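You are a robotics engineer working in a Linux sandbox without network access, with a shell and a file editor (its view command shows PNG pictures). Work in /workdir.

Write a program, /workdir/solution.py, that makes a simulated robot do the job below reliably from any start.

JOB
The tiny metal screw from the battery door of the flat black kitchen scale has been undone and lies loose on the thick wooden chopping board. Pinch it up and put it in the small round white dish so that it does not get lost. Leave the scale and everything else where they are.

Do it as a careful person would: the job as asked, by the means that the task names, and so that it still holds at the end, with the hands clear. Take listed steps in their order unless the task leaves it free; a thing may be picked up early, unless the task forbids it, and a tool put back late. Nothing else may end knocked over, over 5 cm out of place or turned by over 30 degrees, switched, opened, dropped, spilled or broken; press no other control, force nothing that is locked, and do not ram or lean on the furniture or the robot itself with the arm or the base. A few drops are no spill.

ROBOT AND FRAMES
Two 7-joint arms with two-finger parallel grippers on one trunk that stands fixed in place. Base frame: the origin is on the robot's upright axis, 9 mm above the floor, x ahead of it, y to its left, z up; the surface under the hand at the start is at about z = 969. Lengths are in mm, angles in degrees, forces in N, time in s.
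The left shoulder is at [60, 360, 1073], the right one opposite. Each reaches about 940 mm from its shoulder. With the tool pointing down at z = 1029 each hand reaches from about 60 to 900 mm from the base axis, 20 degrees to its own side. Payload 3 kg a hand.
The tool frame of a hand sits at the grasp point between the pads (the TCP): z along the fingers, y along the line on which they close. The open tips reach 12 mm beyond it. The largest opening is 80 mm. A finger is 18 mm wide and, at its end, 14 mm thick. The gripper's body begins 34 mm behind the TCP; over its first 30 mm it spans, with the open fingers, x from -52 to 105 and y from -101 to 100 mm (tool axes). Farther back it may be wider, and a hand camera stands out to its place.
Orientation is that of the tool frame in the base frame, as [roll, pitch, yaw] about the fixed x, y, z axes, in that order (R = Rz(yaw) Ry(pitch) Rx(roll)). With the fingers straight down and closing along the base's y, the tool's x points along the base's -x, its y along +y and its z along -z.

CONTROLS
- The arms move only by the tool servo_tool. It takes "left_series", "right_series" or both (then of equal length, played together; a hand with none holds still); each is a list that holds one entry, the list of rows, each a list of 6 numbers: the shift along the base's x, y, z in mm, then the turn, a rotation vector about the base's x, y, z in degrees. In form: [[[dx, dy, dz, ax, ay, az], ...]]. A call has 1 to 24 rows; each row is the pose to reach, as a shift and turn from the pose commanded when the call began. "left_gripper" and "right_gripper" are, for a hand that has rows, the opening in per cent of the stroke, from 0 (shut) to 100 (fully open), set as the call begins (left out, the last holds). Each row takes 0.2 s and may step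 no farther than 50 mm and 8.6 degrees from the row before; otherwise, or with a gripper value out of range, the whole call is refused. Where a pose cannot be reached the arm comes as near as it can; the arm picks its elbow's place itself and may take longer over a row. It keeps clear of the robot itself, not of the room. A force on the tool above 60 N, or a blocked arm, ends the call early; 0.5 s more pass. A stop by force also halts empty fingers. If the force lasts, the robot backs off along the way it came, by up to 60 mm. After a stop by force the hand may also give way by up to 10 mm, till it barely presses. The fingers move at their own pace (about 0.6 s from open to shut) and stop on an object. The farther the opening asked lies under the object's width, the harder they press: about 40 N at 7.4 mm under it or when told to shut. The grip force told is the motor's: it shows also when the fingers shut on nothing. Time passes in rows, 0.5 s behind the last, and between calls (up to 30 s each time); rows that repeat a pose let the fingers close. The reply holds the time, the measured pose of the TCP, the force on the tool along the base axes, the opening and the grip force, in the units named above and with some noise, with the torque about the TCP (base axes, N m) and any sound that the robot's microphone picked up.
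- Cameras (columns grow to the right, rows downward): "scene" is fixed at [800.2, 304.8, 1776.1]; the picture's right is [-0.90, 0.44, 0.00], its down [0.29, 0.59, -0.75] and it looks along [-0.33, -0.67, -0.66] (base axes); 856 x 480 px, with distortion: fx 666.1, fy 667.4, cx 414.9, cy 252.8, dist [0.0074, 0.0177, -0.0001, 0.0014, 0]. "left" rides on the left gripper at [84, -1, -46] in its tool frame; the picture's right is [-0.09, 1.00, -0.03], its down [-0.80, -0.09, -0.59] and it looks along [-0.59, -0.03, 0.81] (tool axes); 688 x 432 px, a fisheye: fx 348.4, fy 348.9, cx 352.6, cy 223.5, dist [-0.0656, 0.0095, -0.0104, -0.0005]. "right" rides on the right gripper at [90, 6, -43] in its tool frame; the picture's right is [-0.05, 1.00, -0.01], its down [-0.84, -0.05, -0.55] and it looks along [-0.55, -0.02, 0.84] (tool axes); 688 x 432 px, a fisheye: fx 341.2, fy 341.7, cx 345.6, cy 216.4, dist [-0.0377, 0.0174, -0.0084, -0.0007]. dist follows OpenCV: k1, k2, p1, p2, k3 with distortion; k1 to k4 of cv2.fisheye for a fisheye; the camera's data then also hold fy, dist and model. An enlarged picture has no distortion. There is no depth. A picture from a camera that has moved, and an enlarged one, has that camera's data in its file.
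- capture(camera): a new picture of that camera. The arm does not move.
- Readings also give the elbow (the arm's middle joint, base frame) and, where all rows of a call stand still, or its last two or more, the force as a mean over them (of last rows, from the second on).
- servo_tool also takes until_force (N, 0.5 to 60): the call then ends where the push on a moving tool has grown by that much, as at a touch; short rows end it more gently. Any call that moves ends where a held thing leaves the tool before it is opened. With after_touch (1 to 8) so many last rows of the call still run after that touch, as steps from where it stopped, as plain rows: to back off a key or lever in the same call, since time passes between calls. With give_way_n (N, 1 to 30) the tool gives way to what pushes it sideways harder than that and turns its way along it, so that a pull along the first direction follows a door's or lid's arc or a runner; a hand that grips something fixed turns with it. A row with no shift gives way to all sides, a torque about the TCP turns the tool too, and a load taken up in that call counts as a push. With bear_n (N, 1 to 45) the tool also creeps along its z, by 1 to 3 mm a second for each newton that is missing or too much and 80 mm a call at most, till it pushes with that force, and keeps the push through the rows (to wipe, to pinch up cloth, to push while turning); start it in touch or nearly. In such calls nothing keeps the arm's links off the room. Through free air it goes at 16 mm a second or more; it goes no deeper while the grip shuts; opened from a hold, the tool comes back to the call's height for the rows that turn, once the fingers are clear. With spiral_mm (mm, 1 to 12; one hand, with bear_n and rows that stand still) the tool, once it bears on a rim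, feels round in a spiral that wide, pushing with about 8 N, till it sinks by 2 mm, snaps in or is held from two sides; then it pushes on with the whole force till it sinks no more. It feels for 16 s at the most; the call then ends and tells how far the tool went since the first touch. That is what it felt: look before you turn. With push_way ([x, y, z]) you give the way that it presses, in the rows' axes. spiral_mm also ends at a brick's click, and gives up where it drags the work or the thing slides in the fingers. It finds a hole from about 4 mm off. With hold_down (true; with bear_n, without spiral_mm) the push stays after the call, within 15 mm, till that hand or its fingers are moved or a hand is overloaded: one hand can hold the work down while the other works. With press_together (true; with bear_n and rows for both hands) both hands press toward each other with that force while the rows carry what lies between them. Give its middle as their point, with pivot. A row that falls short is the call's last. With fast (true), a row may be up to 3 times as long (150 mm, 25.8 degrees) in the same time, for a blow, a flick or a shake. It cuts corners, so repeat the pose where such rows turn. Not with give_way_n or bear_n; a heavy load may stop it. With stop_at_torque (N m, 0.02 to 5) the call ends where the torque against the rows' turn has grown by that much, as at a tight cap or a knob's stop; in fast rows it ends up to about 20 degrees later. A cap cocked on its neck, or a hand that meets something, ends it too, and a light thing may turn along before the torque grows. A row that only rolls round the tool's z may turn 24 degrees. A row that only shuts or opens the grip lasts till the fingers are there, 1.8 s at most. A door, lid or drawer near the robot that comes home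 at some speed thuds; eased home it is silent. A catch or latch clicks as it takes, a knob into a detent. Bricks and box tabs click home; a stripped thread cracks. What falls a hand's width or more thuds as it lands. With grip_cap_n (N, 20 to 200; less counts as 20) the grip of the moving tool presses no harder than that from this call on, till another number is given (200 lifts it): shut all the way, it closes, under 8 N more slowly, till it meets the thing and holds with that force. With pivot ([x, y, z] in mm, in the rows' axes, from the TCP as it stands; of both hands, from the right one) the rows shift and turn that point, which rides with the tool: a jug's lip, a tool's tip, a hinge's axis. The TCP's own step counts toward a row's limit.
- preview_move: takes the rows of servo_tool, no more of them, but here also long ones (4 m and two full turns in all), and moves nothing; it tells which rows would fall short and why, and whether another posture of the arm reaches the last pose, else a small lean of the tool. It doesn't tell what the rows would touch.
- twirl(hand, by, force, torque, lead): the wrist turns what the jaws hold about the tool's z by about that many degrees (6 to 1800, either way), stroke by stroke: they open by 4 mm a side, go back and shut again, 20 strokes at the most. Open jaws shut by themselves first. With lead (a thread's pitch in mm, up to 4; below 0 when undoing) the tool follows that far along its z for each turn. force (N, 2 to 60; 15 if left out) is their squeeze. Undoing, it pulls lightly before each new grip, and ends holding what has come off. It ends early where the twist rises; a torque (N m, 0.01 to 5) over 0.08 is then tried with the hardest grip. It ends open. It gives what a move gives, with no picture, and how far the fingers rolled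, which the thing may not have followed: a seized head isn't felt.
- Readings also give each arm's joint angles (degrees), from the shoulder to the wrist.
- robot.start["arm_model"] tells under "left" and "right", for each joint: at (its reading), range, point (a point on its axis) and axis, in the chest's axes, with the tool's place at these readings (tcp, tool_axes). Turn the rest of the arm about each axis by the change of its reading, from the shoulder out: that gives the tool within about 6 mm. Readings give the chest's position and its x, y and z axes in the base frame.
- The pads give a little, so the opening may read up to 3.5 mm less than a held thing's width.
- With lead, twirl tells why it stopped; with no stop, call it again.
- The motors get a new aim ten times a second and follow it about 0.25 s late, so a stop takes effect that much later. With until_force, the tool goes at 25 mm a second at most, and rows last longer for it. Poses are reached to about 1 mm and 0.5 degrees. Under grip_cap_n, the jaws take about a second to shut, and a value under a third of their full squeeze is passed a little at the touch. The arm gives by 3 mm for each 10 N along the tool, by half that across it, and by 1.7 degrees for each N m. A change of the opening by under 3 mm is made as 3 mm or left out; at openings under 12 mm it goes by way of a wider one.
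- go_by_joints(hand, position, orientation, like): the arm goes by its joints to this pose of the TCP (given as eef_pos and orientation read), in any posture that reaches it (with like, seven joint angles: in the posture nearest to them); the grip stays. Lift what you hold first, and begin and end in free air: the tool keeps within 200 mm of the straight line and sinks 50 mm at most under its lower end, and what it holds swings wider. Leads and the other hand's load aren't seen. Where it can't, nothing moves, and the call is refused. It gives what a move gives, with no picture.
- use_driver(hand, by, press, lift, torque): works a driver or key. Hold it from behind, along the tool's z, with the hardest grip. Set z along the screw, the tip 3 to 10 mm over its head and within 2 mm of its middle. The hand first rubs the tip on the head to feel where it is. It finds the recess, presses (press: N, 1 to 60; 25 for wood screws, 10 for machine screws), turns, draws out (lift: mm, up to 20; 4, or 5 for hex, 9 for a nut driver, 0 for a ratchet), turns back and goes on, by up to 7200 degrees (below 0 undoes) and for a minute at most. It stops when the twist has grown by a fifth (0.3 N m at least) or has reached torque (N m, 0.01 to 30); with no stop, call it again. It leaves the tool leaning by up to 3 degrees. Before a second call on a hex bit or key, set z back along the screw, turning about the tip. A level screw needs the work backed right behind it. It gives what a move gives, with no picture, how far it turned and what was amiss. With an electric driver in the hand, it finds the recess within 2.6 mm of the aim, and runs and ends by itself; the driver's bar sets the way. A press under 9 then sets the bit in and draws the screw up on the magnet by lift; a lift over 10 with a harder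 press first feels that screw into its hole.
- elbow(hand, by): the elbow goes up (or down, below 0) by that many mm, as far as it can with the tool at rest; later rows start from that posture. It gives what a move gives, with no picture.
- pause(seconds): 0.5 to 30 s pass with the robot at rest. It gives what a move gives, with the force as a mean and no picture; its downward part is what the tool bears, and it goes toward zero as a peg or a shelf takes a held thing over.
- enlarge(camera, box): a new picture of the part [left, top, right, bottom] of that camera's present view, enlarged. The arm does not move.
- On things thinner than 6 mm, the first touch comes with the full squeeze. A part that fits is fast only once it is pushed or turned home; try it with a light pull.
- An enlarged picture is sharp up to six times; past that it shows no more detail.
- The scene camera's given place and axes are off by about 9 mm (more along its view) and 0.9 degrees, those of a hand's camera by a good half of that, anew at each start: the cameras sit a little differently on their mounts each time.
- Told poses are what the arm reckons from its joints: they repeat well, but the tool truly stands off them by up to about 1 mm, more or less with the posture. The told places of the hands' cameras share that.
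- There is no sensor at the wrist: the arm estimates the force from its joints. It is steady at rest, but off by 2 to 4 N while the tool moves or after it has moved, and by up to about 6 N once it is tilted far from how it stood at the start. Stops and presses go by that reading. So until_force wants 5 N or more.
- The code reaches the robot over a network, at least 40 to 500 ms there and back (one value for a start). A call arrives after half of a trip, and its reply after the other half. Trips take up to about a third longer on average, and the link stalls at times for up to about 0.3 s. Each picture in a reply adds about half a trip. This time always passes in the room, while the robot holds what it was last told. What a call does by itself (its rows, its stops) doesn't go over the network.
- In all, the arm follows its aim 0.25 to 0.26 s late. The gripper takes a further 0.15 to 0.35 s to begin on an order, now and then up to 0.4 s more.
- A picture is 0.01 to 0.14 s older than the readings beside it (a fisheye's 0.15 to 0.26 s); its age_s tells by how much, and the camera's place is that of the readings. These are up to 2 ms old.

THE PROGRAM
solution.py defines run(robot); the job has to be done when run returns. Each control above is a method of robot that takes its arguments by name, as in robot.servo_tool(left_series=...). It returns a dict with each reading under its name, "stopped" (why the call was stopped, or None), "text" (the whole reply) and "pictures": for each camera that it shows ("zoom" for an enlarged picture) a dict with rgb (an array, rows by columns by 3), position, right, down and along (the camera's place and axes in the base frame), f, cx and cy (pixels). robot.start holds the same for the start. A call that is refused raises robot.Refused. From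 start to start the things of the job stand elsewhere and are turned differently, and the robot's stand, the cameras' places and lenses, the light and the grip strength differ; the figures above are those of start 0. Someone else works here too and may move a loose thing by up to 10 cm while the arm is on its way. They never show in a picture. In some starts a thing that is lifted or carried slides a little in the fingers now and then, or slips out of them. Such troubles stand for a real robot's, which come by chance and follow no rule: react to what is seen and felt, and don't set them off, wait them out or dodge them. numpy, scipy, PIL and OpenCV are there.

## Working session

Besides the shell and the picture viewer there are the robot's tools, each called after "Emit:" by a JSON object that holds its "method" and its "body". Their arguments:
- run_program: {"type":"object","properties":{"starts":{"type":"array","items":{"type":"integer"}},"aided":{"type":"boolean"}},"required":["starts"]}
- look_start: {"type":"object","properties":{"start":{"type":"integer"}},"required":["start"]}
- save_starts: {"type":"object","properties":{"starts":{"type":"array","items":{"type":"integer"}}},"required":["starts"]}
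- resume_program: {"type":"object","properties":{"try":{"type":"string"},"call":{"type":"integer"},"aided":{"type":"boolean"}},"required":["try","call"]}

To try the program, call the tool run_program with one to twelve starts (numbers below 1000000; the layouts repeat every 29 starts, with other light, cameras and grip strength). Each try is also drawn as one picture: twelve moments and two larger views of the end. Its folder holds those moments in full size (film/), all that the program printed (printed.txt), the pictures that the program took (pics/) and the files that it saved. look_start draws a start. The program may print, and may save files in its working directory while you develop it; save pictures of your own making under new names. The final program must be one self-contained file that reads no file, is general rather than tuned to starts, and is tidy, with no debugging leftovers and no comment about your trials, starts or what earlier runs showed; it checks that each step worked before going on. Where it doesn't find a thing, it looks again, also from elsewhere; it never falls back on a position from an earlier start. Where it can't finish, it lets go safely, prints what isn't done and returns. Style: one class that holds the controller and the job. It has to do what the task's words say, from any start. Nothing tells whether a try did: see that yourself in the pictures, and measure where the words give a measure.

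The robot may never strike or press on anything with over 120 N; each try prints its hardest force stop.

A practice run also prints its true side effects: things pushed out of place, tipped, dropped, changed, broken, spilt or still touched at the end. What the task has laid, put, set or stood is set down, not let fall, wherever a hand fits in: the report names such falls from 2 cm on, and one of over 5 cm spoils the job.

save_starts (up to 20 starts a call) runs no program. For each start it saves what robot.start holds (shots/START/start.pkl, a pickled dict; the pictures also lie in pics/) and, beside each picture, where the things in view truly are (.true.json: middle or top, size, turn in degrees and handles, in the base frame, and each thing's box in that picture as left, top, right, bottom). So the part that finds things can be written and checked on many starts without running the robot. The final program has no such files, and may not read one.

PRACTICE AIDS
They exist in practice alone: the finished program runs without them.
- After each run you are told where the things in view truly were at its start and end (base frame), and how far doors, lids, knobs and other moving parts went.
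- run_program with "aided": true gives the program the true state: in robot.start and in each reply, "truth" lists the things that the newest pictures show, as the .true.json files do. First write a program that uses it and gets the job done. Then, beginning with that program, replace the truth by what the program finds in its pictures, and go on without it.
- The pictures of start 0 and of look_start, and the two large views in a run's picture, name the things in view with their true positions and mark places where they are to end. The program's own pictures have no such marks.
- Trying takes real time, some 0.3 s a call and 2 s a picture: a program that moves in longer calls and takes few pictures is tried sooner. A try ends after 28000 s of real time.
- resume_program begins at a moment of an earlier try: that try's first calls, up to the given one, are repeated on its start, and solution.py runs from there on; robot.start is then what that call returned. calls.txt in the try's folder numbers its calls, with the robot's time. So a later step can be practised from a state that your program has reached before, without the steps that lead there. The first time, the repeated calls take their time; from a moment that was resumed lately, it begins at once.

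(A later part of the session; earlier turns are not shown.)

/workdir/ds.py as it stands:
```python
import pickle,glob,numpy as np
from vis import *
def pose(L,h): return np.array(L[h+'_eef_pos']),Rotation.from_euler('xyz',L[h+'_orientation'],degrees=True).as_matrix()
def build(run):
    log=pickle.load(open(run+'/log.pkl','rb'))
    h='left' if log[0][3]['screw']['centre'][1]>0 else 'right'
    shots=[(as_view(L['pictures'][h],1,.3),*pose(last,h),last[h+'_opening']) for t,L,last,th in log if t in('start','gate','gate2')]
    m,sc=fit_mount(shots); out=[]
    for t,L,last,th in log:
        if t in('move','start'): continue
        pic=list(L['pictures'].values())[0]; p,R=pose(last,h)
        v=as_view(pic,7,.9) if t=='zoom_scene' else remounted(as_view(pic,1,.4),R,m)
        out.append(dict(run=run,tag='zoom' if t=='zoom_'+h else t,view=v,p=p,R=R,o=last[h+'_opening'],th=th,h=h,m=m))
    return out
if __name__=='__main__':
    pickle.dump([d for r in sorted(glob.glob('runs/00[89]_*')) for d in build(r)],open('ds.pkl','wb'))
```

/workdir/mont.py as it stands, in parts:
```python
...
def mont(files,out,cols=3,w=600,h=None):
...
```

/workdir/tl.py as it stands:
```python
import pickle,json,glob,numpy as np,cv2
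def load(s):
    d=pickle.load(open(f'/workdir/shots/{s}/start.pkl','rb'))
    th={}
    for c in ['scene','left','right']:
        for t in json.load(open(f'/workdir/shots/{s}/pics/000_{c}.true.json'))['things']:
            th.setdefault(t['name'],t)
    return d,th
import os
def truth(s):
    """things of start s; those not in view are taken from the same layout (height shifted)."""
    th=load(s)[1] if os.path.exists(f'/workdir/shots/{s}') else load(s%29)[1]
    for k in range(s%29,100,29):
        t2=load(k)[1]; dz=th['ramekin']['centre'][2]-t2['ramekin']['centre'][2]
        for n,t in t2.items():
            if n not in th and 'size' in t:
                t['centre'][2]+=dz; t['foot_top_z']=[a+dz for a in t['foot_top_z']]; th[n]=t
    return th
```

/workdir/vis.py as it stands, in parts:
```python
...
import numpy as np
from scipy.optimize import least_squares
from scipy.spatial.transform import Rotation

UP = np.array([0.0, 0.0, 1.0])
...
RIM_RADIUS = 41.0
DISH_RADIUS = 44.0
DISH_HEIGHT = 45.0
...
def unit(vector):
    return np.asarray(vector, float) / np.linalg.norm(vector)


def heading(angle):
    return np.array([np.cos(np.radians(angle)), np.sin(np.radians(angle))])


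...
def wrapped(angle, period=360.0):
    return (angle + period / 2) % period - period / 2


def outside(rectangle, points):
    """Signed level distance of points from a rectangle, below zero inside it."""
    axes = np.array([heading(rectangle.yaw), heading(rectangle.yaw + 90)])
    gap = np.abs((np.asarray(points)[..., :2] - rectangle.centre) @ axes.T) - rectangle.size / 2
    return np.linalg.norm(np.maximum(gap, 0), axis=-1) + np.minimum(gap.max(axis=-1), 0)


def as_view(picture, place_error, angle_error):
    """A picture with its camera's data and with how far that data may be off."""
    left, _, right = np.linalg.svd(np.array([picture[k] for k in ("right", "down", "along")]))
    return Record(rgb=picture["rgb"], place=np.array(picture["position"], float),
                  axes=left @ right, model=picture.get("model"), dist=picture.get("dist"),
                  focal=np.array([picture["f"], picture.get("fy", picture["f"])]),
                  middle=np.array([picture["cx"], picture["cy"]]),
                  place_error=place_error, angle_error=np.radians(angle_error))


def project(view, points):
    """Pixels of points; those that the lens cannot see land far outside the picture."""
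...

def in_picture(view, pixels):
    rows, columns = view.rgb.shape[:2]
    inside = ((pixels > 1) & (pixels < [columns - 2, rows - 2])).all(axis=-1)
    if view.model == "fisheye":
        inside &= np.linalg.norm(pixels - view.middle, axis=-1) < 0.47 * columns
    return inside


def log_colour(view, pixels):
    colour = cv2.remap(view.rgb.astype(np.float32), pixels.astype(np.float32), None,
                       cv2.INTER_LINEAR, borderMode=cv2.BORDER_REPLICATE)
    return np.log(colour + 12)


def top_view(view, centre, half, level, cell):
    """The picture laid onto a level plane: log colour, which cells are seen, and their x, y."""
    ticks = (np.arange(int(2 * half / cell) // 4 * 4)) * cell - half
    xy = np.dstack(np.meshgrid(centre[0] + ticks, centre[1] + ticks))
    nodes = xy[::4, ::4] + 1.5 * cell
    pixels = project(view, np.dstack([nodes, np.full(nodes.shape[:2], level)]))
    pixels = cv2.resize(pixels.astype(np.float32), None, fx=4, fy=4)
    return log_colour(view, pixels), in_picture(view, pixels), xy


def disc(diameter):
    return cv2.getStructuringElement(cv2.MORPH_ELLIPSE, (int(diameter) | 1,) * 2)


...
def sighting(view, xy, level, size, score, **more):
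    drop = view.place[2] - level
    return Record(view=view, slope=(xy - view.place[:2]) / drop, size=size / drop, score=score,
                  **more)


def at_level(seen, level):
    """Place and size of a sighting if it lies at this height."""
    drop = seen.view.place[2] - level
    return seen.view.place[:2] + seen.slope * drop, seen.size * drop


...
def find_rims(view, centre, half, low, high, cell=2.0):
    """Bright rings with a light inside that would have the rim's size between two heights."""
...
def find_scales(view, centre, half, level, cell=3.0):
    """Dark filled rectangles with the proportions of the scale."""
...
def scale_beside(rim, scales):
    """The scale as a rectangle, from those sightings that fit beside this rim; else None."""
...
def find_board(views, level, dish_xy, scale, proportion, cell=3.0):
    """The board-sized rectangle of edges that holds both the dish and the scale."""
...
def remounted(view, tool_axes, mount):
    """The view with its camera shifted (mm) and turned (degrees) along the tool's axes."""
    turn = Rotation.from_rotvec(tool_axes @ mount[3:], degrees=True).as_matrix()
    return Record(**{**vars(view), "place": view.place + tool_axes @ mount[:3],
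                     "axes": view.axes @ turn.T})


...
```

View /workdir/v/a.png

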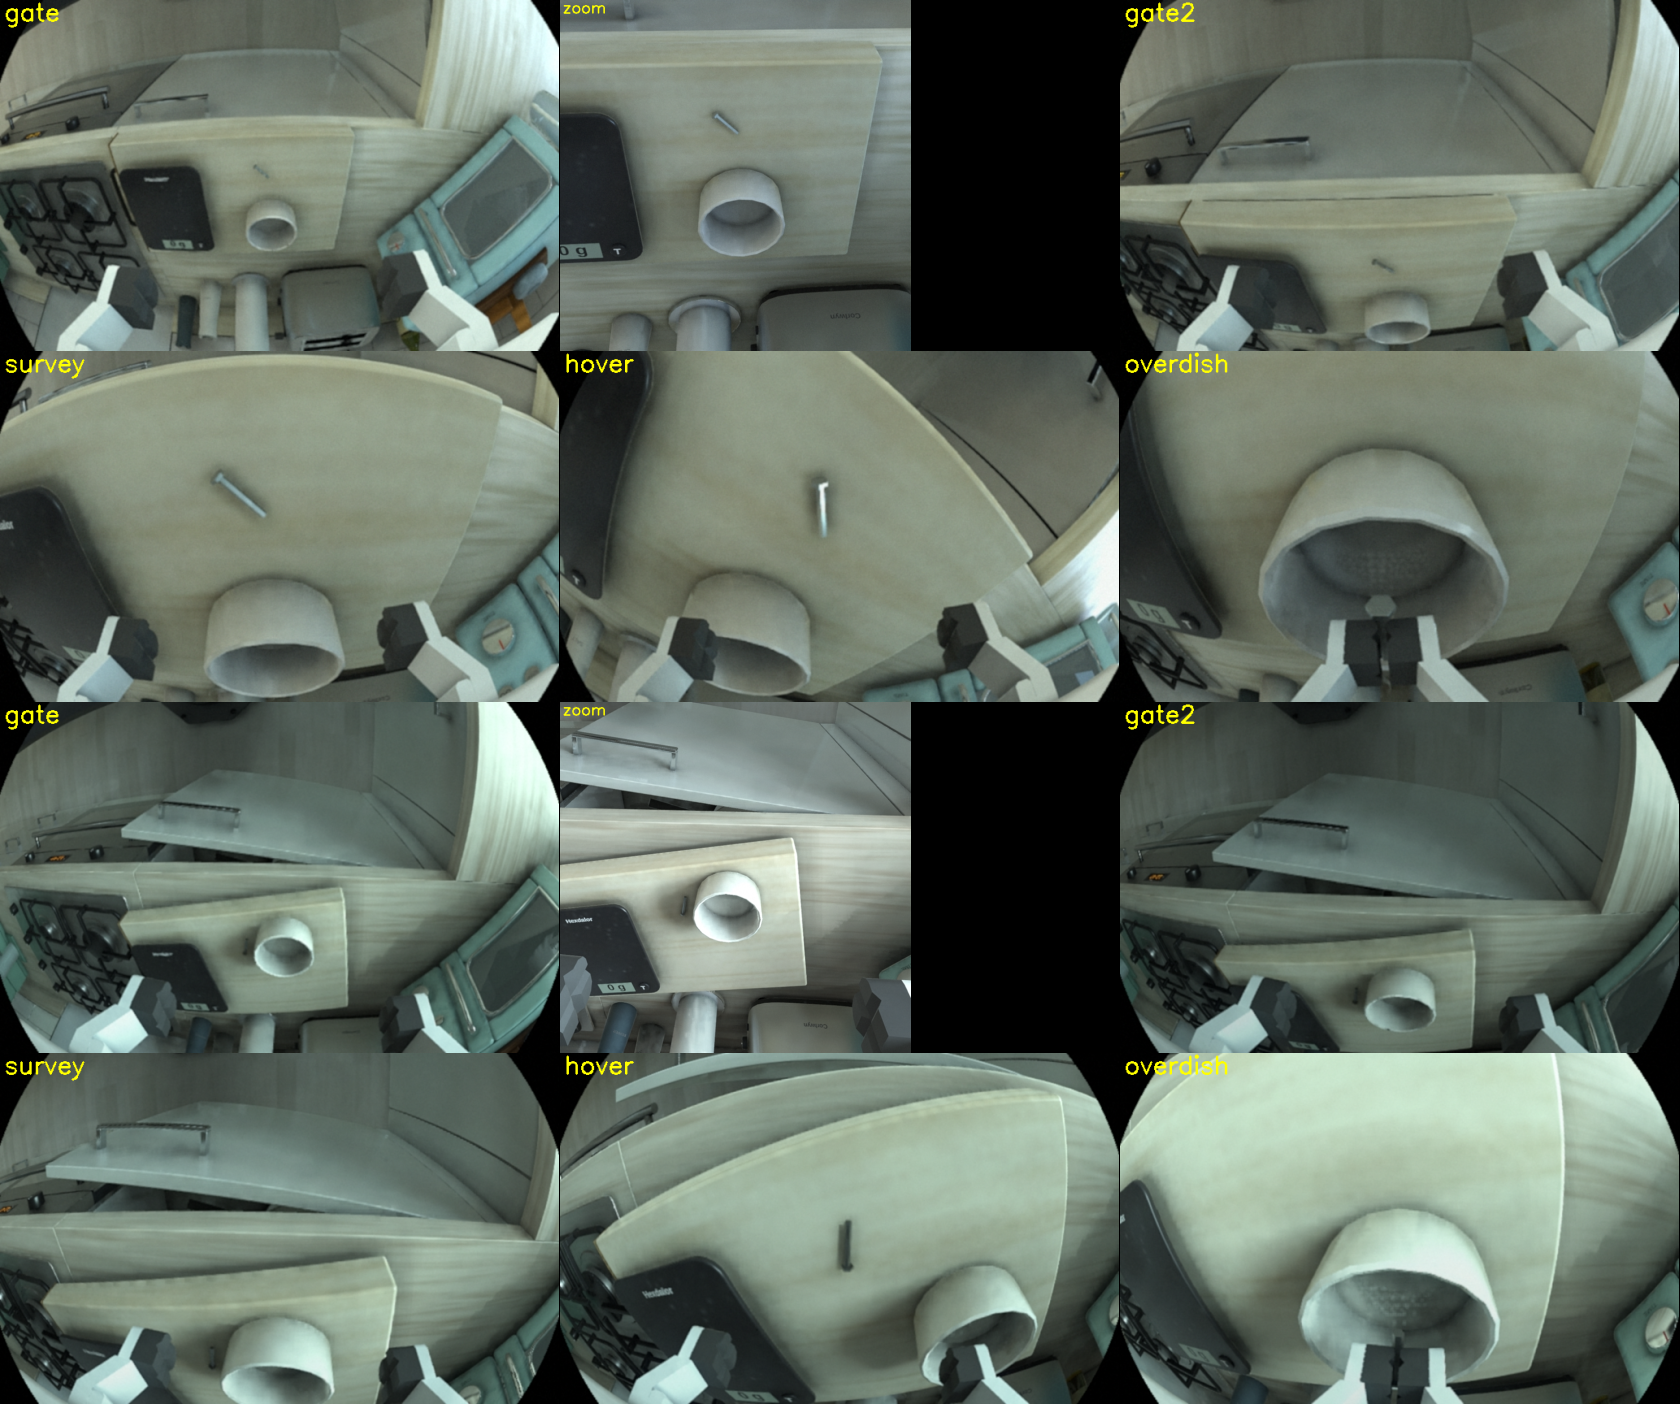

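```bash
cd /workdir && export OMP_NUM_THREADS=1 OPENBLAS_NUM_THREADS=1 && cp vis.py vis_v1.py && python - <<'E'
s=open('vis.py').read()
s=s.replace("from scipy.optimize import least_squares\n","")
s=s.replace('''    left, _, right = np.linalg.svd(np.array([picture[k] for k in ("right", "down", "along")]))
    return Record(rgb=picture["rgb"], place=np.array(picture["position"], float),
                  axes=left @ right, model=picture.get("model"), dist=picture.get("dist"),
''','''    left, _, right = np.linalg.svd(np.array([picture[k] for k in ("right", "down", "along")]))
    row, column = np.indices(picture["rgb"].shape[:2])
    lens = 0.47 * row.shape[1] if picture.get("model") == "fisheye" else np.inf
    clear = np.hypot(column - picture["cx"], row - picture["cy"]) < lens
    return Record(rgb=picture["rgb"], clear=clear.astype(np.uint8),
                  place=np.array(picture["position"], float), axes=left @ right,
                  model=picture.get("model"), dist=picture.get("dist"),
''')
a=s.index("def in_picture"); b=s.index("def log_colour")
s=s[:a]+'''def without(view, solids):
    """The view with the outlines of these solids, each a set of points, left out."""
    clear = view.clear.copy()
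    for points in solids:
        pixels = project(view, points)
        pixels = pixels[pixels[:, 0] > -1e4].round().astype(np.int32)
        if len(pixels) > 2:
            cv2.fillConvexPoly(clear, cv2.convexHull(pixels), 0)
    return Record(**{**vars(view), "clear": clear})


'''+s[b:]
s=s.replace("    return log_colour(view, pixels), in_picture(view, pixels), xy","    return log_colour(view, pixels), cv2.remap(view.clear, pixels, None, cv2.INTER_NEAREST) > 0, xy")
s+='''

def box_corners(x, y, z):
    return np.array(list(itertools.product(x, y, z)), float)


def finger_solids(opening):
    """Tool-frame solids that cover the two fingers with a little to spare."""
    solids = []
    for side in (-1, 1):
        tip, knee, root = (box_corners((-12, 12), side * (opening / 2 + np.array([-1.5, y])), z)
                           for y, z in ((16, (13, -6)), (28, (-24,)), (30, (-44,))))
        solids += [np.vstack([tip, knee]), np.vstack([knee, root])]
    return solids
'''
open('vis.py','w').write(s)
s=open('ds.py').read()
s=s.replace("remounted(as_view(pic,1,.4),R,m)","without(remounted(as_view(pic,1,.4),R,m),[p+q@R.T for q in finger_solids(last[h+'_opening'])])")
open('ds.py','w').write(s)
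E
python ds.py && cat > t6.py <<'E'
import pickle,numpy as np,cv2,time
from vis import *; from mont import mont
np.set_printoptions(precision=2,suppress=True,linewidth=150)
ds=pickle.load(open('ds.pkl','rb'))
res={}
for d in ds:
    if d['tag']=='zoom_scene': continue
    th=d['th']; D=np.array(th['ramekin']['centre']); zr=th['ramekin']['foot_top_z'][1]; v=d['view']
    pr=th['kitchen scale']['size'][1]/199
    lo,hi=v.place[2]-(v.place[2]-zr)/pr*np.array([1.14,.88])
    t=time.time(); r=find_rims(v,D[:2]+7.3,160,lo,hi); t=time.time()-t
    if r:
        xy,sz=at_level(r[0],zr); u=unit(D[:2]-v.place[:2]); e=xy-D[:2]
        res.setdefault(d['tag'],[]).append([r[0].score,e@u,e@[-u[1],u[0]],sz/41/pr,r[1].score if len(r)>1 else 0,t])
    else: res.setdefault(d['tag'],[]).append([0,np.nan,np.nan,np.nan,0,t])
for k,a in res.items():
    a=np.array(a); print(k,len(a),'miss',(a[:,0]==0).sum()); print(np.nanpercentile(a,[0,50,100],axis=0))
E
python t6.py
```

```text
gate 15 miss 0
[[  0.72 -14.42  -5.27   0.97   0.     0.03]
 [  0.77  -6.07   0.5    1.01   0.     0.03]
 [  0.82   1.05   3.47   1.01   0.     0.03]]
zoom 15 miss 0
[[  0.73 -11.79  -4.09   0.97   0.     0.03]
 [  0.77  -3.5    0.91   1.01   0.     0.03]
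 [  0.84   1.38   5.2    1.01   0.46   0.03]]
gate2 15 miss 4
[[  0.   -16.62  -2.68   0.93   0.     0.03]
 [  0.71  -5.19   0.48   0.97   0.     0.03]
 [  0.8    1.36   3.32   1.01   0.     0.03]]
survey 15 miss 0
[[  0.44 -20.33 -10.33   0.97   0.     0.03]
 [  0.54  -4.03   1.05   0.97   0.     0.03]
 [  0.77   8.26  25.53   1.01   0.     0.03]]
hover 20 miss 2
[[ 0.   -7.4  -1.    0.97  0.    0.03]
 [ 0.59 -3.46  0.79  0.97  0.    0.03]
 [ 0.79  0.69  2.98  1.01  0.    0.03]]
low 12 miss 11
[[ 0.   -2.26 -0.03  0.97  0.    0.02]
 [ 0.   -2.26 -0.03  0.97  0.    0.03]
 [ 0.46 -2.26 -0.03  0.97  0.    0.03]]
held 12 miss 9
[[ 0.   -6.01  0.5   0.93  0.    0.03]
 [ 0.   -3.08  0.62  1.01  0.    0.03]
 [ 0.77 -1.97  1.99  1.01  0.    0.03]]
overdish 16 miss 2
[[ 0.   -8.02 -0.72  0.93  0.    0.  ]
 [ 0.5  -3.47  0.75  0.97  0.    0.03]
 [ 0.56 -2.02  3.68  1.01  0.    0.03]]
down 11 miss 11
[[0.    nan  nan  nan 0.   0.  ]
 [0.    nan  nan  nan 0.   0.  ]
 [0.    nan  nan  nan 0.   0.03]]
after 11 miss 0
[[ 0.51 -4.48 -0.62  0.97  0.    0.03]
 [ 0.57 -2.61  1.19  1.01  0.    0.03]
 [ 0.66 -0.43  2.55  1.01  0.    0.03]]
after2 11 miss 0
[[ 0.68 -2.36 -0.18  1.01  0.    0.03]
 [ 0.73 -0.76  1.73  1.01  0.    0.03]
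 [ 0.79  1.36  3.04  1.05  0.    0.03]]
numpy/lib/_nanfunctions_impl.py:1617: RuntimeWarning: All-NaN slice encountered
  return fnb._ureduce(a,
```

```bash
cd /workdir && export OMP_NUM_THREADS=1 OPENBLAS_NUM_THREADS=1 && cat > t7.py <<'E'
import pickle,numpy as np,cv2,time
from vis import *; from mont import mont
ds=pickle.load(open('ds.pkl','rb'))
ims=[]
pick=[('009_start4','survey'),('009_start4','after2'),('009_start26','overdish'),('009_start5','after'),('008_start11','after2'),('009_start2','survey')]
for run,tag in pick:
    d=[d for d in ds if d['run'].endswith(run) and d['tag']==tag][0]
    th=d['th']; D=np.array(th['ramekin']['centre']); zb,zr=th['ramekin']['foot_top_z']; v=d['view']; pr=th['kitchen scale']['size'][1]/199
    print(th['ramekin']['size'],pr)
    a=np.arange(0,360,10); H=heading(a).T
    P=[np.c_[D[:2]+H*r*pr,np.full(len(a),z)] for r,z in ((43.3,zr),(40,zr),(35,zb),(29,zb+4))]
    uv=project(v,np.array(P)); c=(uv.min((0,1))+uv.max((0,1)))/2; k=440/np.ptp(uv.reshape(-1,2),axis=0).max()
    M=np.array([[k,0,260-k*c[0]],[0,k,260-k*c[1]]]); im=cv2.warpAffine(v.rgb[...,::-1],M,(520,520),flags=cv2.INTER_CUBIC)
    for ring,col in zip(uv,((0,0,255),(0,255,0),(255,0,0),(0,255,255))):
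        for q in ring: cv2.circle(im,tuple(np.round(M@[*q,1]).astype(int)),1,col,-1)
    ims.append(im)
mont(ims,'v/a.png',3,520,520)
E
python t7.py
```

```text
[94.0, 92.0, 48.0] 1.0753768844221105
[94.0, 92.0, 48.0] 1.0753768844221105
[81.0, 79.0, 42.0] 0.9296482412060302
[94.0, 91.0, 48.0] 1.07035175879397
[83.0, 81.0, 42.0] 0.9447236180904522
[81.0, 79.0, 42.0] 0.9296482412060302
```

View /workdir/v/a.png

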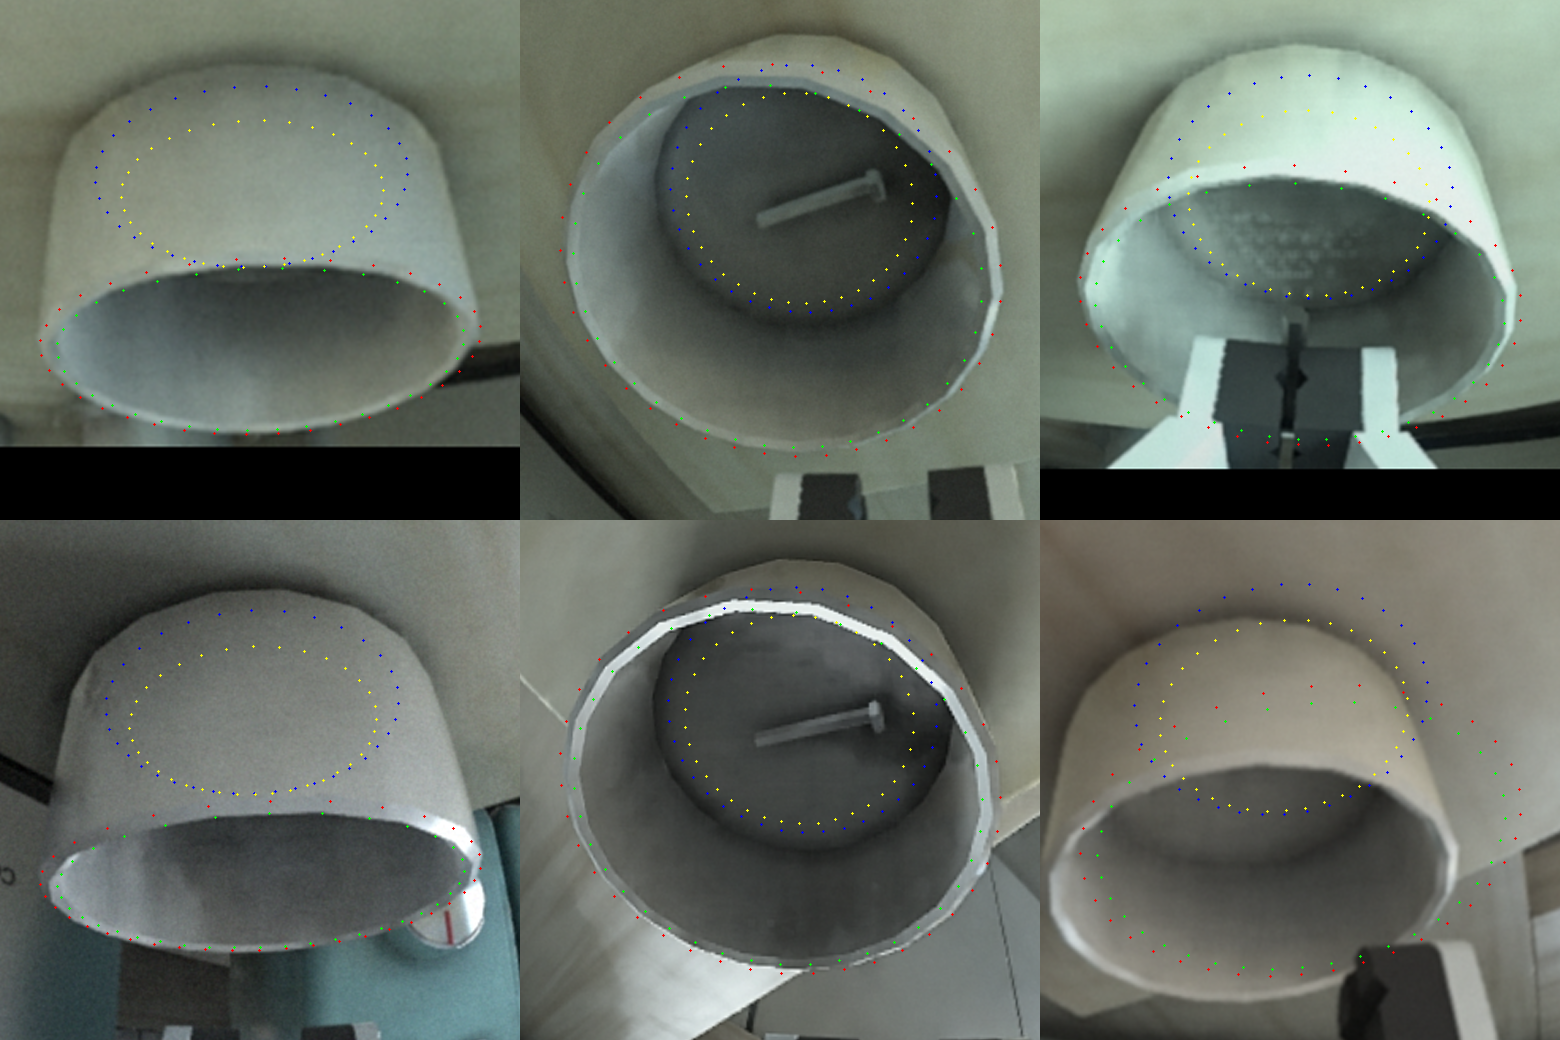

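```bash
cd /workdir && export OMP_NUM_THREADS=1 OPENBLAS_NUM_THREADS=1 && cat > v2.py <<'E'
from vis import *
DISH_INSIDE=39.5; DISH_FOOT=41.0
def is_clear(view, pixels):
    return cv2.remap(view.clear, pixels.astype(np.float32), None, cv2.INTER_NEAREST) > 0

def rise_across(view, points, steps):
    """How much lighter the picture is a step beyond each point than a step before; and if seen."""
    before, after = project(view, points - steps), project(view, points + steps)
    rise = (log_colour(view, after) - log_colour(view, before)).mean(axis=2)
    return rise, is_clear(view, before) & is_clear(view, after)

def dish_scores(view, level, trials):
    """How well the dish's edges show for each trial x, y and proportion, its rim at this level."""
    round_rim, round_foot = np.arange(0, 360, 10), np.arange(-60, 61, 12)
    on_foot = np.r_[np.zeros(len(round_rim)), np.ones(len(round_foot))]
    angles = np.radians(np.r_[round_rim, round_foot])
    to_camera = (view.place[:2] - trials[:, :2]) @ [1, 1j]
    outward = np.exp(1j * (np.angle(to_camera)[:, None] + angles))
    outward = np.dstack([outward.real, outward.imag, 0 * outward.real])
    offsets = (outward * np.where(on_foot, DISH_FOOT, DISH_INSIDE)[:, None]
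               - np.outer(on_foot, UP * (DISH_HEIGHT - 1)))
    points = np.c_[trials[:, :2], np.full(len(trials), level)][:, None] + offsets * trials[:, 2:, None]
    return points,outward*(1-2*on_foot)[:,None],(on_foot==0)|(np.outer(np.abs(to_camera),np.cos(angles))>DISH_RADIUS+10)

def fit_dish(view, rim, half):
    best = np.r_[rim.mean[:2], rim.mean[3] / RIM_RADIUS]
    drop=view.place[2]-rim.mean[2]
    for pitch, count, growth, width in ((3.0, int(half / 3), 0.05, 2.0), (1.0, 4, 0.015, 1.5), (0.3, 4, 0.004, 1.0)):
        ticks = pitch * np.arange(-count, count + 1)
        sizes = growth * (np.arange(-1, 2) if pitch > 2 else np.arange(-3, 4))
        trials = best + box_corners(ticks, ticks, sizes)
        scores=[]
        for part in np.array_split(trials,len(trials)//4000+1):
            points,ways,facing=dish_scores(view,rim.mean[2],part)
            rise,seen=rise_across(view,points,ways*width); seen&=facing
            scores.append((rise/(np.abs(rise)+0.06)*seen).sum(axis=1)/np.maximum(seen.sum(axis=1),30))
        scores=np.concatenate(scores)
        best = trials[scores.argmax()]
        if pitch>2: second=scores[np.linalg.norm(trials[:,:2]-best[:2],axis=1)>25].max(); first=scores.max()
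    return sighting(view,best[:2],rim.mean[2],best[2]*RIM_RADIUS,scores.max(),second=second,first=first)
E
cat > t6.py <<'E'
import pickle,numpy as np,cv2,time
from v2 import *; from mont import mont
from multiprocessing import Pool
cv2.setNumThreads(1)
np.set_printoptions(precision=3,suppress=True,linewidth=150)
ds=pickle.load(open('ds.pkl','rb'))
def f(i):
    d=ds[i]
    th=d['th']; D=np.array(th['ramekin']['centre']); zr=th['ramekin']['foot_top_z'][1]; v=d['view']
    pr=th['kitchen scale']['size'][1]/199
    t=time.time(); r=fit_dish(v,Record(mean=np.r_[D[:2]+7.3,zr,41*pr*1.02]),120); t=time.time()-t
    xy,sz=at_level(r,zr); u=unit(D[:2]-v.place[:2]); e=xy-D[:2]
    return [r.score,r.first,r.second,e@u,e@[-u[1],u[0]],sz/41/pr,t]
with Pool(2) as p: out=np.array(p.map(f,range(len(ds))))
tags=np.array([d['tag'] for d in ds])
for k in dict.fromkeys(tags):
    a=out[tags==k]; print(k,len(a)); print(np.percentile(a,[0,15,50,85,100],axis=0))
E
python t6.py
```

```text
gate 15
[[   0.29     0.406    0.275 -104.089  -46.282    0.922    0.163]
 [   0.531    0.501    0.31    -7.262   -3.802    0.934    0.164]
 [   0.605    0.638    0.329   -4.986    0.481    0.962    0.169]
 [   0.672    0.713    0.379   -0.54     2.531    0.973    0.178]
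 [   0.71     0.743    0.429    0.284    3.688    0.988    0.187]]
zoom 15
[[  0.648   0.585   0.334 -12.276  -4.939   0.966   0.163]
 [  0.701   0.705   0.37   -5.343  -2.405   0.977   0.163]
 [  0.767   0.763   0.397  -3.314   0.759   0.984   0.166]
 [  0.801   0.782   0.461   0.822   2.797   0.994   0.173]
 [  0.834   0.824   0.51    2.131   4.166   0.999   0.176]]
zoom_scene 15
[[  0.611   0.651   0.308 -20.759 -35.705   0.98    0.162]
 [  0.723   0.659   0.342  -6.801 -14.544   0.983   0.164]
 [  0.783   0.757   0.391   2.275  -6.23    0.995   0.167]
 [  0.823   0.815   0.433  14.594   9.115   1.022   0.177]
 [  0.835   0.837   0.461  24.748  15.667   1.038   0.183]]
gate2 15
[[   0.258    0.317    0.245 -116.311  -12.657    0.914    0.161]
 [   0.32     0.368    0.328  -85.784   -1.068    0.926    0.167]
 [   0.515    0.475    0.354   -6.081    1.288    0.942    0.171]
 [   0.593    0.545    0.393   -0.251    5.13     1.051    0.178]
 [   0.673    0.719    0.423   72.307   10.203    1.134    0.185]]
survey 15
[[  0.557   0.426   0.328 -21.135 -11.036   0.935   0.163]
 [  0.602   0.578   0.348  -7.673  -0.491   0.944   0.166]
 [  0.698   0.648   0.413  -3.441   0.685   0.97    0.171]
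 [  0.767   0.79    0.452  -1.742   3.476   0.981   0.183]
 [  0.812   0.806   0.497   9.359  23.824   0.999   0.185]]
hover 20
[[ 0.325  0.362  0.331 -7.754 -0.965  0.935  0.164]
 [ 0.677  0.657  0.343 -5.628 -0.459  0.957  0.167]
 [ 0.727  0.726  0.387 -2.818  0.674  0.972  0.173]
 [ 0.774  0.784  0.442 -1.644  1.319  0.98   0.183]
 [ 0.804  0.822  0.506 -0.262  4.076  0.995  0.193]]
low 12
[[   0.131    0.168    0.162 -111.87  -116.843    0.938    0.163]
 [   0.218    0.269    0.251  -99.691  -91.51     0.96     0.169]
 [   0.312    0.37     0.324  -70.63    -2.051    0.987    0.172]
 [   0.481    0.529    0.369   -3.294   66.355    1.072    0.183]
 [   0.678    0.716    0.4     -1.374   80.954    1.095    0.186]]
held 12
[[  0.287   0.308   0.29  -82.203 -92.423   0.915   0.163]
 [  0.312   0.33    0.308 -61.804 -12.895   0.927   0.166]
 [  0.37    0.413   0.368  -3.634   0.633   0.972   0.171]
 [  0.592   0.62    0.396   4.003  77.308   1.007   0.179]
 [  0.79    0.822   0.462  44.401 123.756   1.064   0.182]]
overdish 16
[[  0.321   0.327   0.308 -68.487 -94.896   0.926   0.165]
 [  0.589   0.621   0.381  -3.696  -0.166   0.95    0.169]
 [  0.737   0.733   0.416  -2.839   0.808   0.962   0.171]
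 [  0.762   0.809   0.443  -0.984   2.494   0.989   0.182]
 [  0.82    0.842   0.513   3.798   2.979   1.037   0.188]]
down 11
[[  0.241   0.218   0.159 -49.408 -79.346   0.905   0.166]
 [  0.249   0.244   0.225 -44.573 -38.459   0.917   0.171]
 [  0.29    0.277   0.251 -34.431   0.436   0.976   0.175]
 [  0.32    0.349   0.279   2.092  35.308   0.994   0.188]
 [  0.411   0.407   0.388  31.197 109.629   1.064   0.199]]
after 11
[[ 0.674  0.696  0.37  -5.428 -0.516  0.932  0.166]
 [ 0.682  0.72   0.421 -3.761 -0.154  0.951  0.168]
 [ 0.747  0.772  0.439 -1.62   0.554  0.983  0.174]
 [ 0.801  0.821  0.469 -0.828  1.975  0.997  0.179]
 [ 0.85   0.843  0.531 -0.272  2.353  0.999  0.182]]
after2 11
[[ 0.622  0.69   0.41  -2.485 -0.644  0.984  0.167]
 [ 0.718  0.72   0.437 -1.727 -0.116  0.987  0.169]
 [ 0.782  0.815  0.505 -1.134  0.349  0.991  0.172]
 [ 0.837  0.833  0.535 -0.02   1.866  0.999  0.18 ]
 [ 0.875  0.841  0.61   1.467  2.326  1.027  0.189]]
```

```bash
cd /workdir && export OMP_NUM_THREADS=1 OPENBLAS_NUM_THREADS=1 && cat >> v2.py <<'E'

def dish_solid(xy,board,proportion,spare):
    ring = xy + heading(np.arange(0, 360, 15)).T * (DISH_RADIUS * proportion + spare)
    return np.vstack([np.c_[ring, np.full(len(ring), z)] for z in (board, board+DISH_HEIGHT*proportion/2, board + DISH_HEIGHT * proportion)])

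def oddness(colour, seen, cell):
    """How much each cell of a top view stands out from the surface round it, from 0 to 1."""
    layers = np.dstack([colour.mean(axis=2), 1.5 * (colour[..., 0] - colour[..., 2])])
    layers = cv2.GaussianBlur(layers, (0, 0), 0.7 / cell)
    coarse = cv2.resize(layers, None, fx=cell / 3.5, fy=cell / 3.5, interpolation=cv2.INTER_AREA)
    ground = cv2.resize(cv2.medianBlur(coarse, 5), layers.shape[1::-1])
    odd = np.linalg.norm(layers - ground, axis=2)
    floor = np.clip(4 * np.percentile(odd[seen], 40), 0.04, 0.15)
    return odd ** 2 / (odd ** 2 + floor ** 2)

def find_screws(view, centre, half, level, length, allowed=None, cell=1.0):
    colour, seen, xy = top_view(view, centre, half, level, cell)
    if allowed: seen &= allowed(xy)
    if seen.sum()<50: return []
    odd = np.where(seen, oddness(colour, seen, cell), 0.2).astype(np.float32)
    reach = int((length / 2 + 16) / cell)
    y, x = np.mgrid[-reach:reach + 1, -reach:reach + 1] * cell
    yaws = np.arange(0.0, 180.0, 7.5)
    scores = []
    for yaw in yaws:
        along, across = (x * a + y * b for a, b in (heading(yaw), heading(yaw + 90)))
        def mean_in(at_along, half_along, at_across, half_across):
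            patch = (np.clip(half_along + 0.5 - np.abs(along - at_along), 0, 1) * np.clip(half_across + 0.5 - np.abs(across - at_across), 0, 1))
            return cv2.filter2D(odd, -1, patch / patch.sum())
        thirds=[mean_in(k*length/3,length/6,0,2.0) for k in(-1,0,1)]
        around = [mean_in(side * (length / 2 + 10), 5, 0, 3) for side in (-1, 1)] + [mean_in(0, length / 2+4, side * 11, 3.5) for side in (-1, 1)]
        scores.append((np.mean(thirds,axis=0)+np.min(thirds,axis=0))/2 - (np.max(around, axis=0)+np.mean(around,axis=0))*.6)
    score, yaw = np.max(scores, axis=0), yaws[np.argmax(scores, axis=0)]
    peaks = np.argwhere((score > 0.15) & (score == cv2.dilate(score, disc(30 / cell))))
    return sorted((Record(xy=xy[i, j], yaw=yaw[i, j], score=score[i, j],odd=odd,colour=colour,ij=(i,j)) for i, j in peaks), key=lambda s: -s.score)
E
cat > t8.py <<'E'
import pickle,numpy as np,cv2,time,sys
from v2 import *; from mont import mont
from multiprocessing import Pool
cv2.setNumThreads(1)
np.set_printoptions(precision=2,suppress=True,linewidth=150)
ds=[d for d in pickle.load(open('ds.pkl','rb')) if d['tag'] in('gate','zoom','gate2','survey','hover','low','after2')]
def f(i):
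    d=ds[i]
    th=d['th']; D=np.array(th['ramekin']['centre']); zb,zr=th['ramekin']['foot_top_z']; v=d['view']; S=np.array(th['screw']['centre']); K=th['kitchen scale']
    pr=K['size'][1]/199; k=Record(centre=np.array(K['centre'][:2]),yaw=K['yaw']+90,size=SCALE_SIZE*pr)
    t=time.time()
    if d['tag']=='after2': r=find_screws(v,D[:2],60,zb+7,31.5*pr,lambda xy:np.linalg.norm(xy-D[:2],axis=-1)<33*pr)
    else: r=find_screws(without(v,[dish_solid(D[:2],zb,pr,2)]),S[:2]+.3,170 if d['tag'] not in('low',) else 60,zb+2.5,31.5*pr,lambda xy:outside(k,xy)>3)
    t=time.time()-t; u=unit(S[:2]-v.place[:2])
    good=[c for c in r if np.linalg.norm(c.xy-S[:2])<18]; bad=[c.score for c in r if np.linalg.norm(c.xy-S[:2])>=18]
    if not good: return [0,max(bad,default=0),np.nan,np.nan,np.nan,t],np.zeros((100,200,3),np.uint8)
    c=good[0]; e=c.xy-S[:2]; i,j=c.ij
    im=np.hstack([cv2.getRectSubPix(a.clip(0,255).astype(np.uint8),(100,100),(float(j),float(i))) for a in (np.exp(c.colour[...,::-1])-12,np.dstack([c.odd*255]*3))])
    cv2.putText(im,f"{d['run'][14:]} {d['tag']} {c.score:.2f}",(2,10),0,.35,(0,255,255),1)
    return [c.score,max(bad,default=0),e@u,e@[-u[1],u[0]],wrapped(c.yaw-th['screw']['yaw']-90,180),t],im
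with Pool(2) as p: R=p.map(f,range(len(ds)))
out=np.array([r[0] for r in R])
tags=np.array([d['tag'] for d in ds]); ims=[]
for k in dict.fromkeys(tags):
    a=out[tags==k]; print(k,len(a),'wrong',(a[:,0]<a[:,1]).sum()); print(np.nanpercentile(a,[0,15,50,85,100],axis=0))
    ims+=[R[i][1] for i in np.where(tags==k)[0][np.argsort(a[:,0])[:4]]]
mont(ims,'v/a.png',4,360,180)
E
python t8.py
```

```text
gate 15 wrong 1
[[  0.45   0.47  -9.98  -5.01 -36.     1.13]
 [  0.65   0.48  -5.76  -2.8   -3.4    1.15]
 [  0.77   0.53  -3.52  -0.61  -0.5    1.17]
 [  0.81   0.61  -0.75   2.43   2.85   1.27]
 [  0.84   0.68   2.97   3.99   5.5    1.36]]
zoom 15 wrong 3
[[  0.66   0.44 -10.34  -5.3   -8.5    1.13]
 [  0.7    0.48  -5.22  -3.2   -4.25   1.14]
 [  0.77   0.59  -2.79   0.07   1.5    1.17]
 [  0.81   0.68  -0.11   1.41   6.85   1.2 ]
 [  0.82   0.75   3.36   4.94  11.5    1.27]]
gate2 15 wrong 2
[[  0.57   0.5  -11.11  -3.58  -6.     1.13]
 [  0.66   0.53  -6.25  -1.76  -3.4    1.14]
 [  0.74   0.56  -3.71  -0.61   1.     1.16]
 [  0.79   0.61  -1.06   0.58   6.25   1.2 ]
 [  0.85   0.79   2.69   2.56   9.     1.23]]
survey 15 wrong 0
[[ 0.63  0.43 -4.87 -2.05 -6.    1.14]
 [ 0.68  0.5  -4.34 -1.79 -0.95  1.15]
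 [ 0.75  0.54 -1.7  -0.19  1.5   1.16]
 [ 0.8   0.58 -0.33  0.43  5.45  1.19]
 [ 0.81  0.66  2.03  3.09  9.    1.23]]
hover 20 wrong 0
[[  0.65   0.4   -5.13  -3.32 -11.     1.13]
 [  0.69   0.48  -3.65  -2.35  -2.6    1.14]
 [  0.74   0.52  -1.6   -1.02   1.5    1.16]
 [  0.81   0.59   1.05   0.31   5.22   1.19]
 [  0.86   0.67   2.64   1.26   7.     1.23]]
low 12 wrong 0
[[ 0.55  0.17 -5.13 -2.78 -6.    0.17]
 [ 0.61  0.24 -4.85 -2.24 -3.73  0.18]
 [ 0.65  0.3  -3.15 -1.14  0.5   0.18]
 [ 0.73  0.5   1.21 -0.17  6.5   0.19]
 [ 0.75  0.68  2.32  1.76  9.    0.2 ]]
after2 11 wrong 6
[[  0.     0.32  -5.34  -5.69 -20.5    0.17]
 [  0.     0.41  -5.32  -2.22 -10.6    0.17]
 [  0.37   0.44  -4.6    1.95   1.     0.18]
 [  0.53   0.49  -1.94   3.65  15.3    0.19]
 [  0.58   0.5    1.9    4.66  85.5    0.22]]
```

View /workdir/v/a.png

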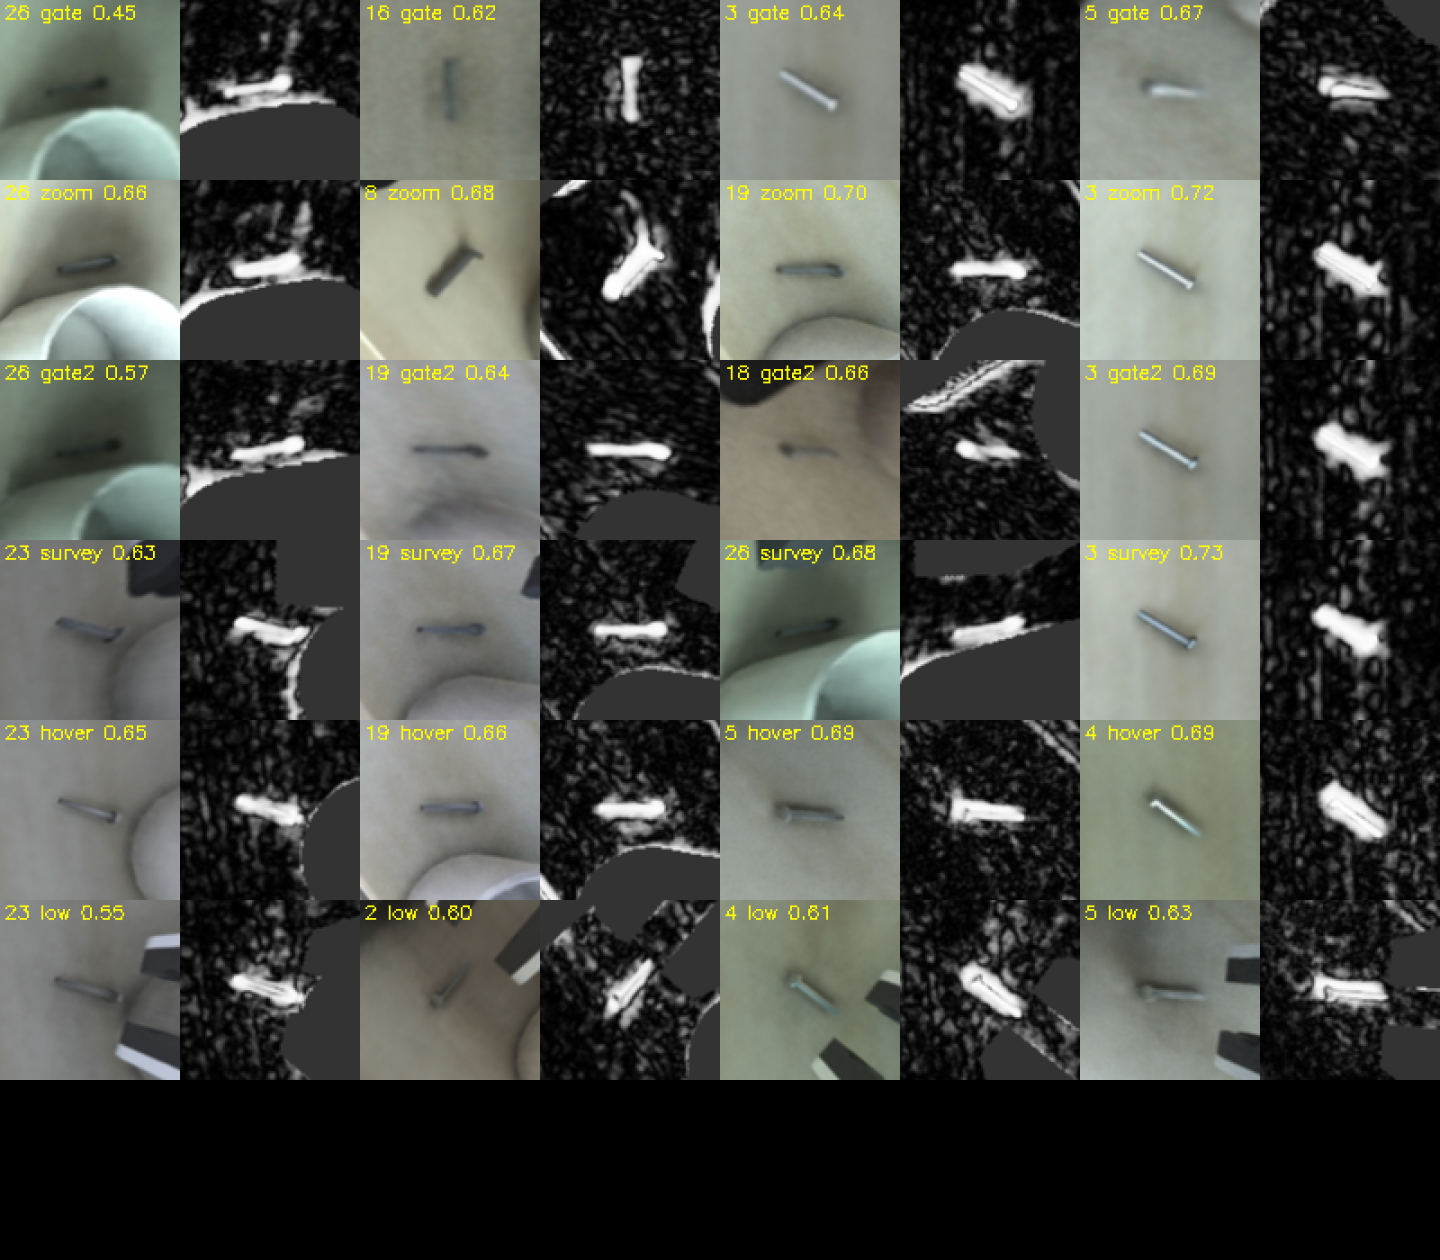

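```bash
cd /workdir && export OMP_NUM_THREADS=1 OPENBLAS_NUM_THREADS=1 && cat > t9.py <<'E'
import pickle,numpy as np,cv2,time,sys
from v2 import *; from mont import mont
ds=[d for d in pickle.load(open('ds.pkl','rb')) if d['tag'] in('after2',)]
ims=[]
for d in ds:
    th=d['th']; D=np.array(th['ramekin']['centre']); zb,zr=th['ramekin']['foot_top_z']; v=d['view']; S=np.array(th['screw']['centre'])
    c,seen,xy=top_view(v,D[:2],48,zb+7,.5)
    g=c.mean(2); bp=cv2.GaussianBlur(g,(0,0),1.4)-cv2.GaussianBlur(g,(0,0),4)
    ims.append(np.hstack([(np.exp(c[...,::-1])-12)*1.4,np.dstack([bp*1500+128]*3)]).clip(0,255).astype(np.uint8))
mont(ims,'v/a.png',4,384,192)
E
python t9.py
```

```text
(no output)
```

View /workdir/v/a.png

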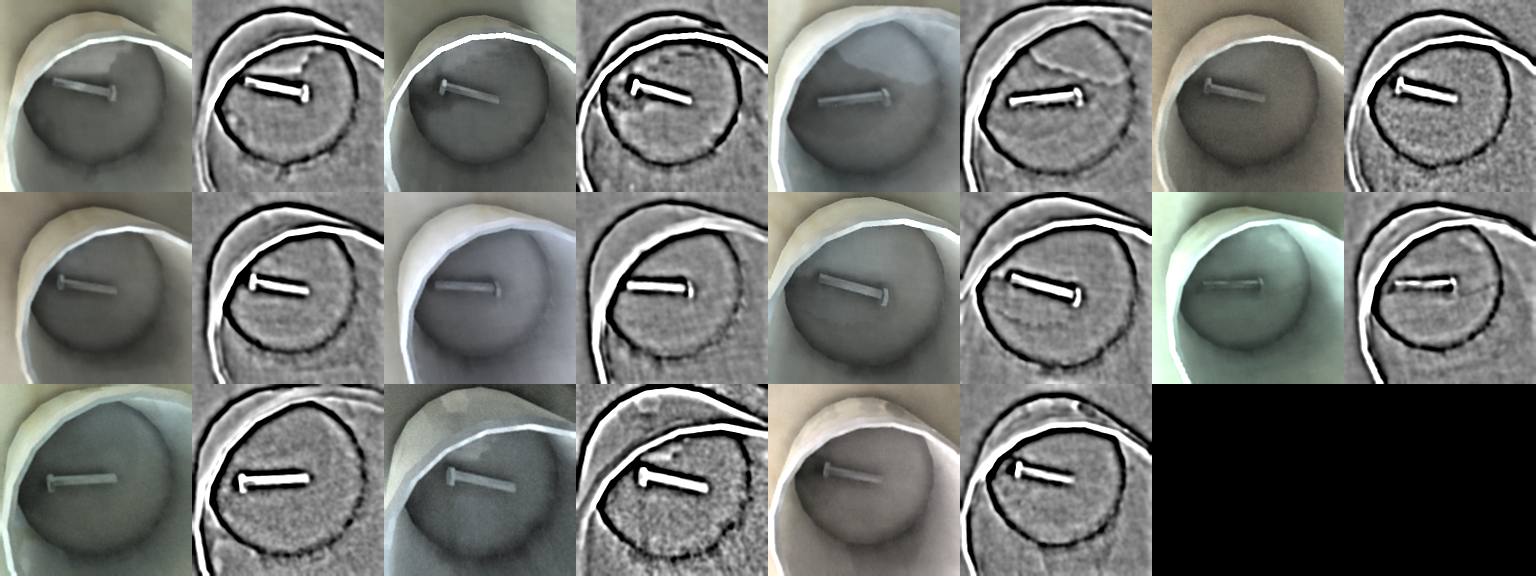

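```bash
cd /workdir && export OMP_NUM_THREADS=1 OPENBLAS_NUM_THREADS=1 && cat > t10.py <<'E'
import pickle,numpy as np,cv2,time,sys
from v2 import *; from mont import mont
np.set_printoptions(precision=2,suppress=True,linewidth=150)
ds=pickle.load(open('ds.pkl','rb')); ims=[]
for run in dict.fromkeys(d['run'] for d in ds):
    g={d['tag']:d for d in ds if d['run']==run}
    d=g['gate']; th=d['th']; D=np.array(th['ramekin']['centre']); zb,zr=th['ramekin']['foot_top_z']; v=d['view']; K=th['kitchen scale']; pr=K['size'][1]/199; B=th['chopping board']
    rim=Record(mean=np.r_[D[:2],zr,41*pr])
    k=scale_beside(rim,find_scales(v,D[:2],450,zb+9))
    if k is None: print(run,'no scale'); k=Record(centre=np.array(K['centre'][:2]),yaw=K['yaw']+90,size=SCALE_SIZE*pr)
    t=time.time(); b=find_board([v,g['gate2']['view']],zb,D[:2],k,pr); e=b.centre-B['centre'][:2]
    Bt=Record(centre=np.array(B['centre'][:2]),yaw=B['yaw'],size=np.array(B['size'][:2]))
    print(run[9:],k.centre-K['centre'][:2],np.r_[wrapped(k.yaw-K['yaw']-90,180),e@heading(B['yaw']),e@heading(B['yaw']+90),wrapped(b.yaw-B['yaw'],180),b.size-B['size'][:2],b.score,time.time()-t,outside(Bt,th['screw']['centre'])])
    c,seen,xy=top_view(v,Bt.centre,330,zb,2); im=((np.exp(c[...,::-1])-12)*seen[...,None]).clip(0,255).astype(np.uint8)
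    im[abs(outside(b,xy))<1]=(0,255,0); im[abs(outside(k,xy))<1]=(0,0,255); ims.append(im)
mont(ims,'v/a.png',5,328,328)
from tl import *
for s in range(29):
    th=truth(s); K=th['kitchen scale']
    if 'chopping board' in th:
        B=th['chopping board']; Bt=Record(centre=np.array(B['centre'][:2]),yaw=B['yaw'],size=np.array(B['size'][:2])); print(s,int(outside(Bt,th['screw']['centre'])),int(outside(Bt,th['ramekin']['centre'])),end='; ')
E
python t10.py
```

```text
start1 [0.56 0.82] [  0.19   4.61  -7.26  -2.   -11.61  -6.63   3.89   0.53 -53.52]Traceback (most recent call last):
  File "/workdir/t10.py", line 7, in <module>
    d=g['gate']; th=d['th']; D=np.array(th['ramekin']['centre']); zb,zr=th['ramekin']['foot_top_z']; v=d['view']; K=th['kitchen scale']; pr=K['size'][1]/199; B=th['chopping board']
                                                                                                                                                                ~~^^^^^^^^^^^^^^^^^^
KeyError: 'chopping board'
```

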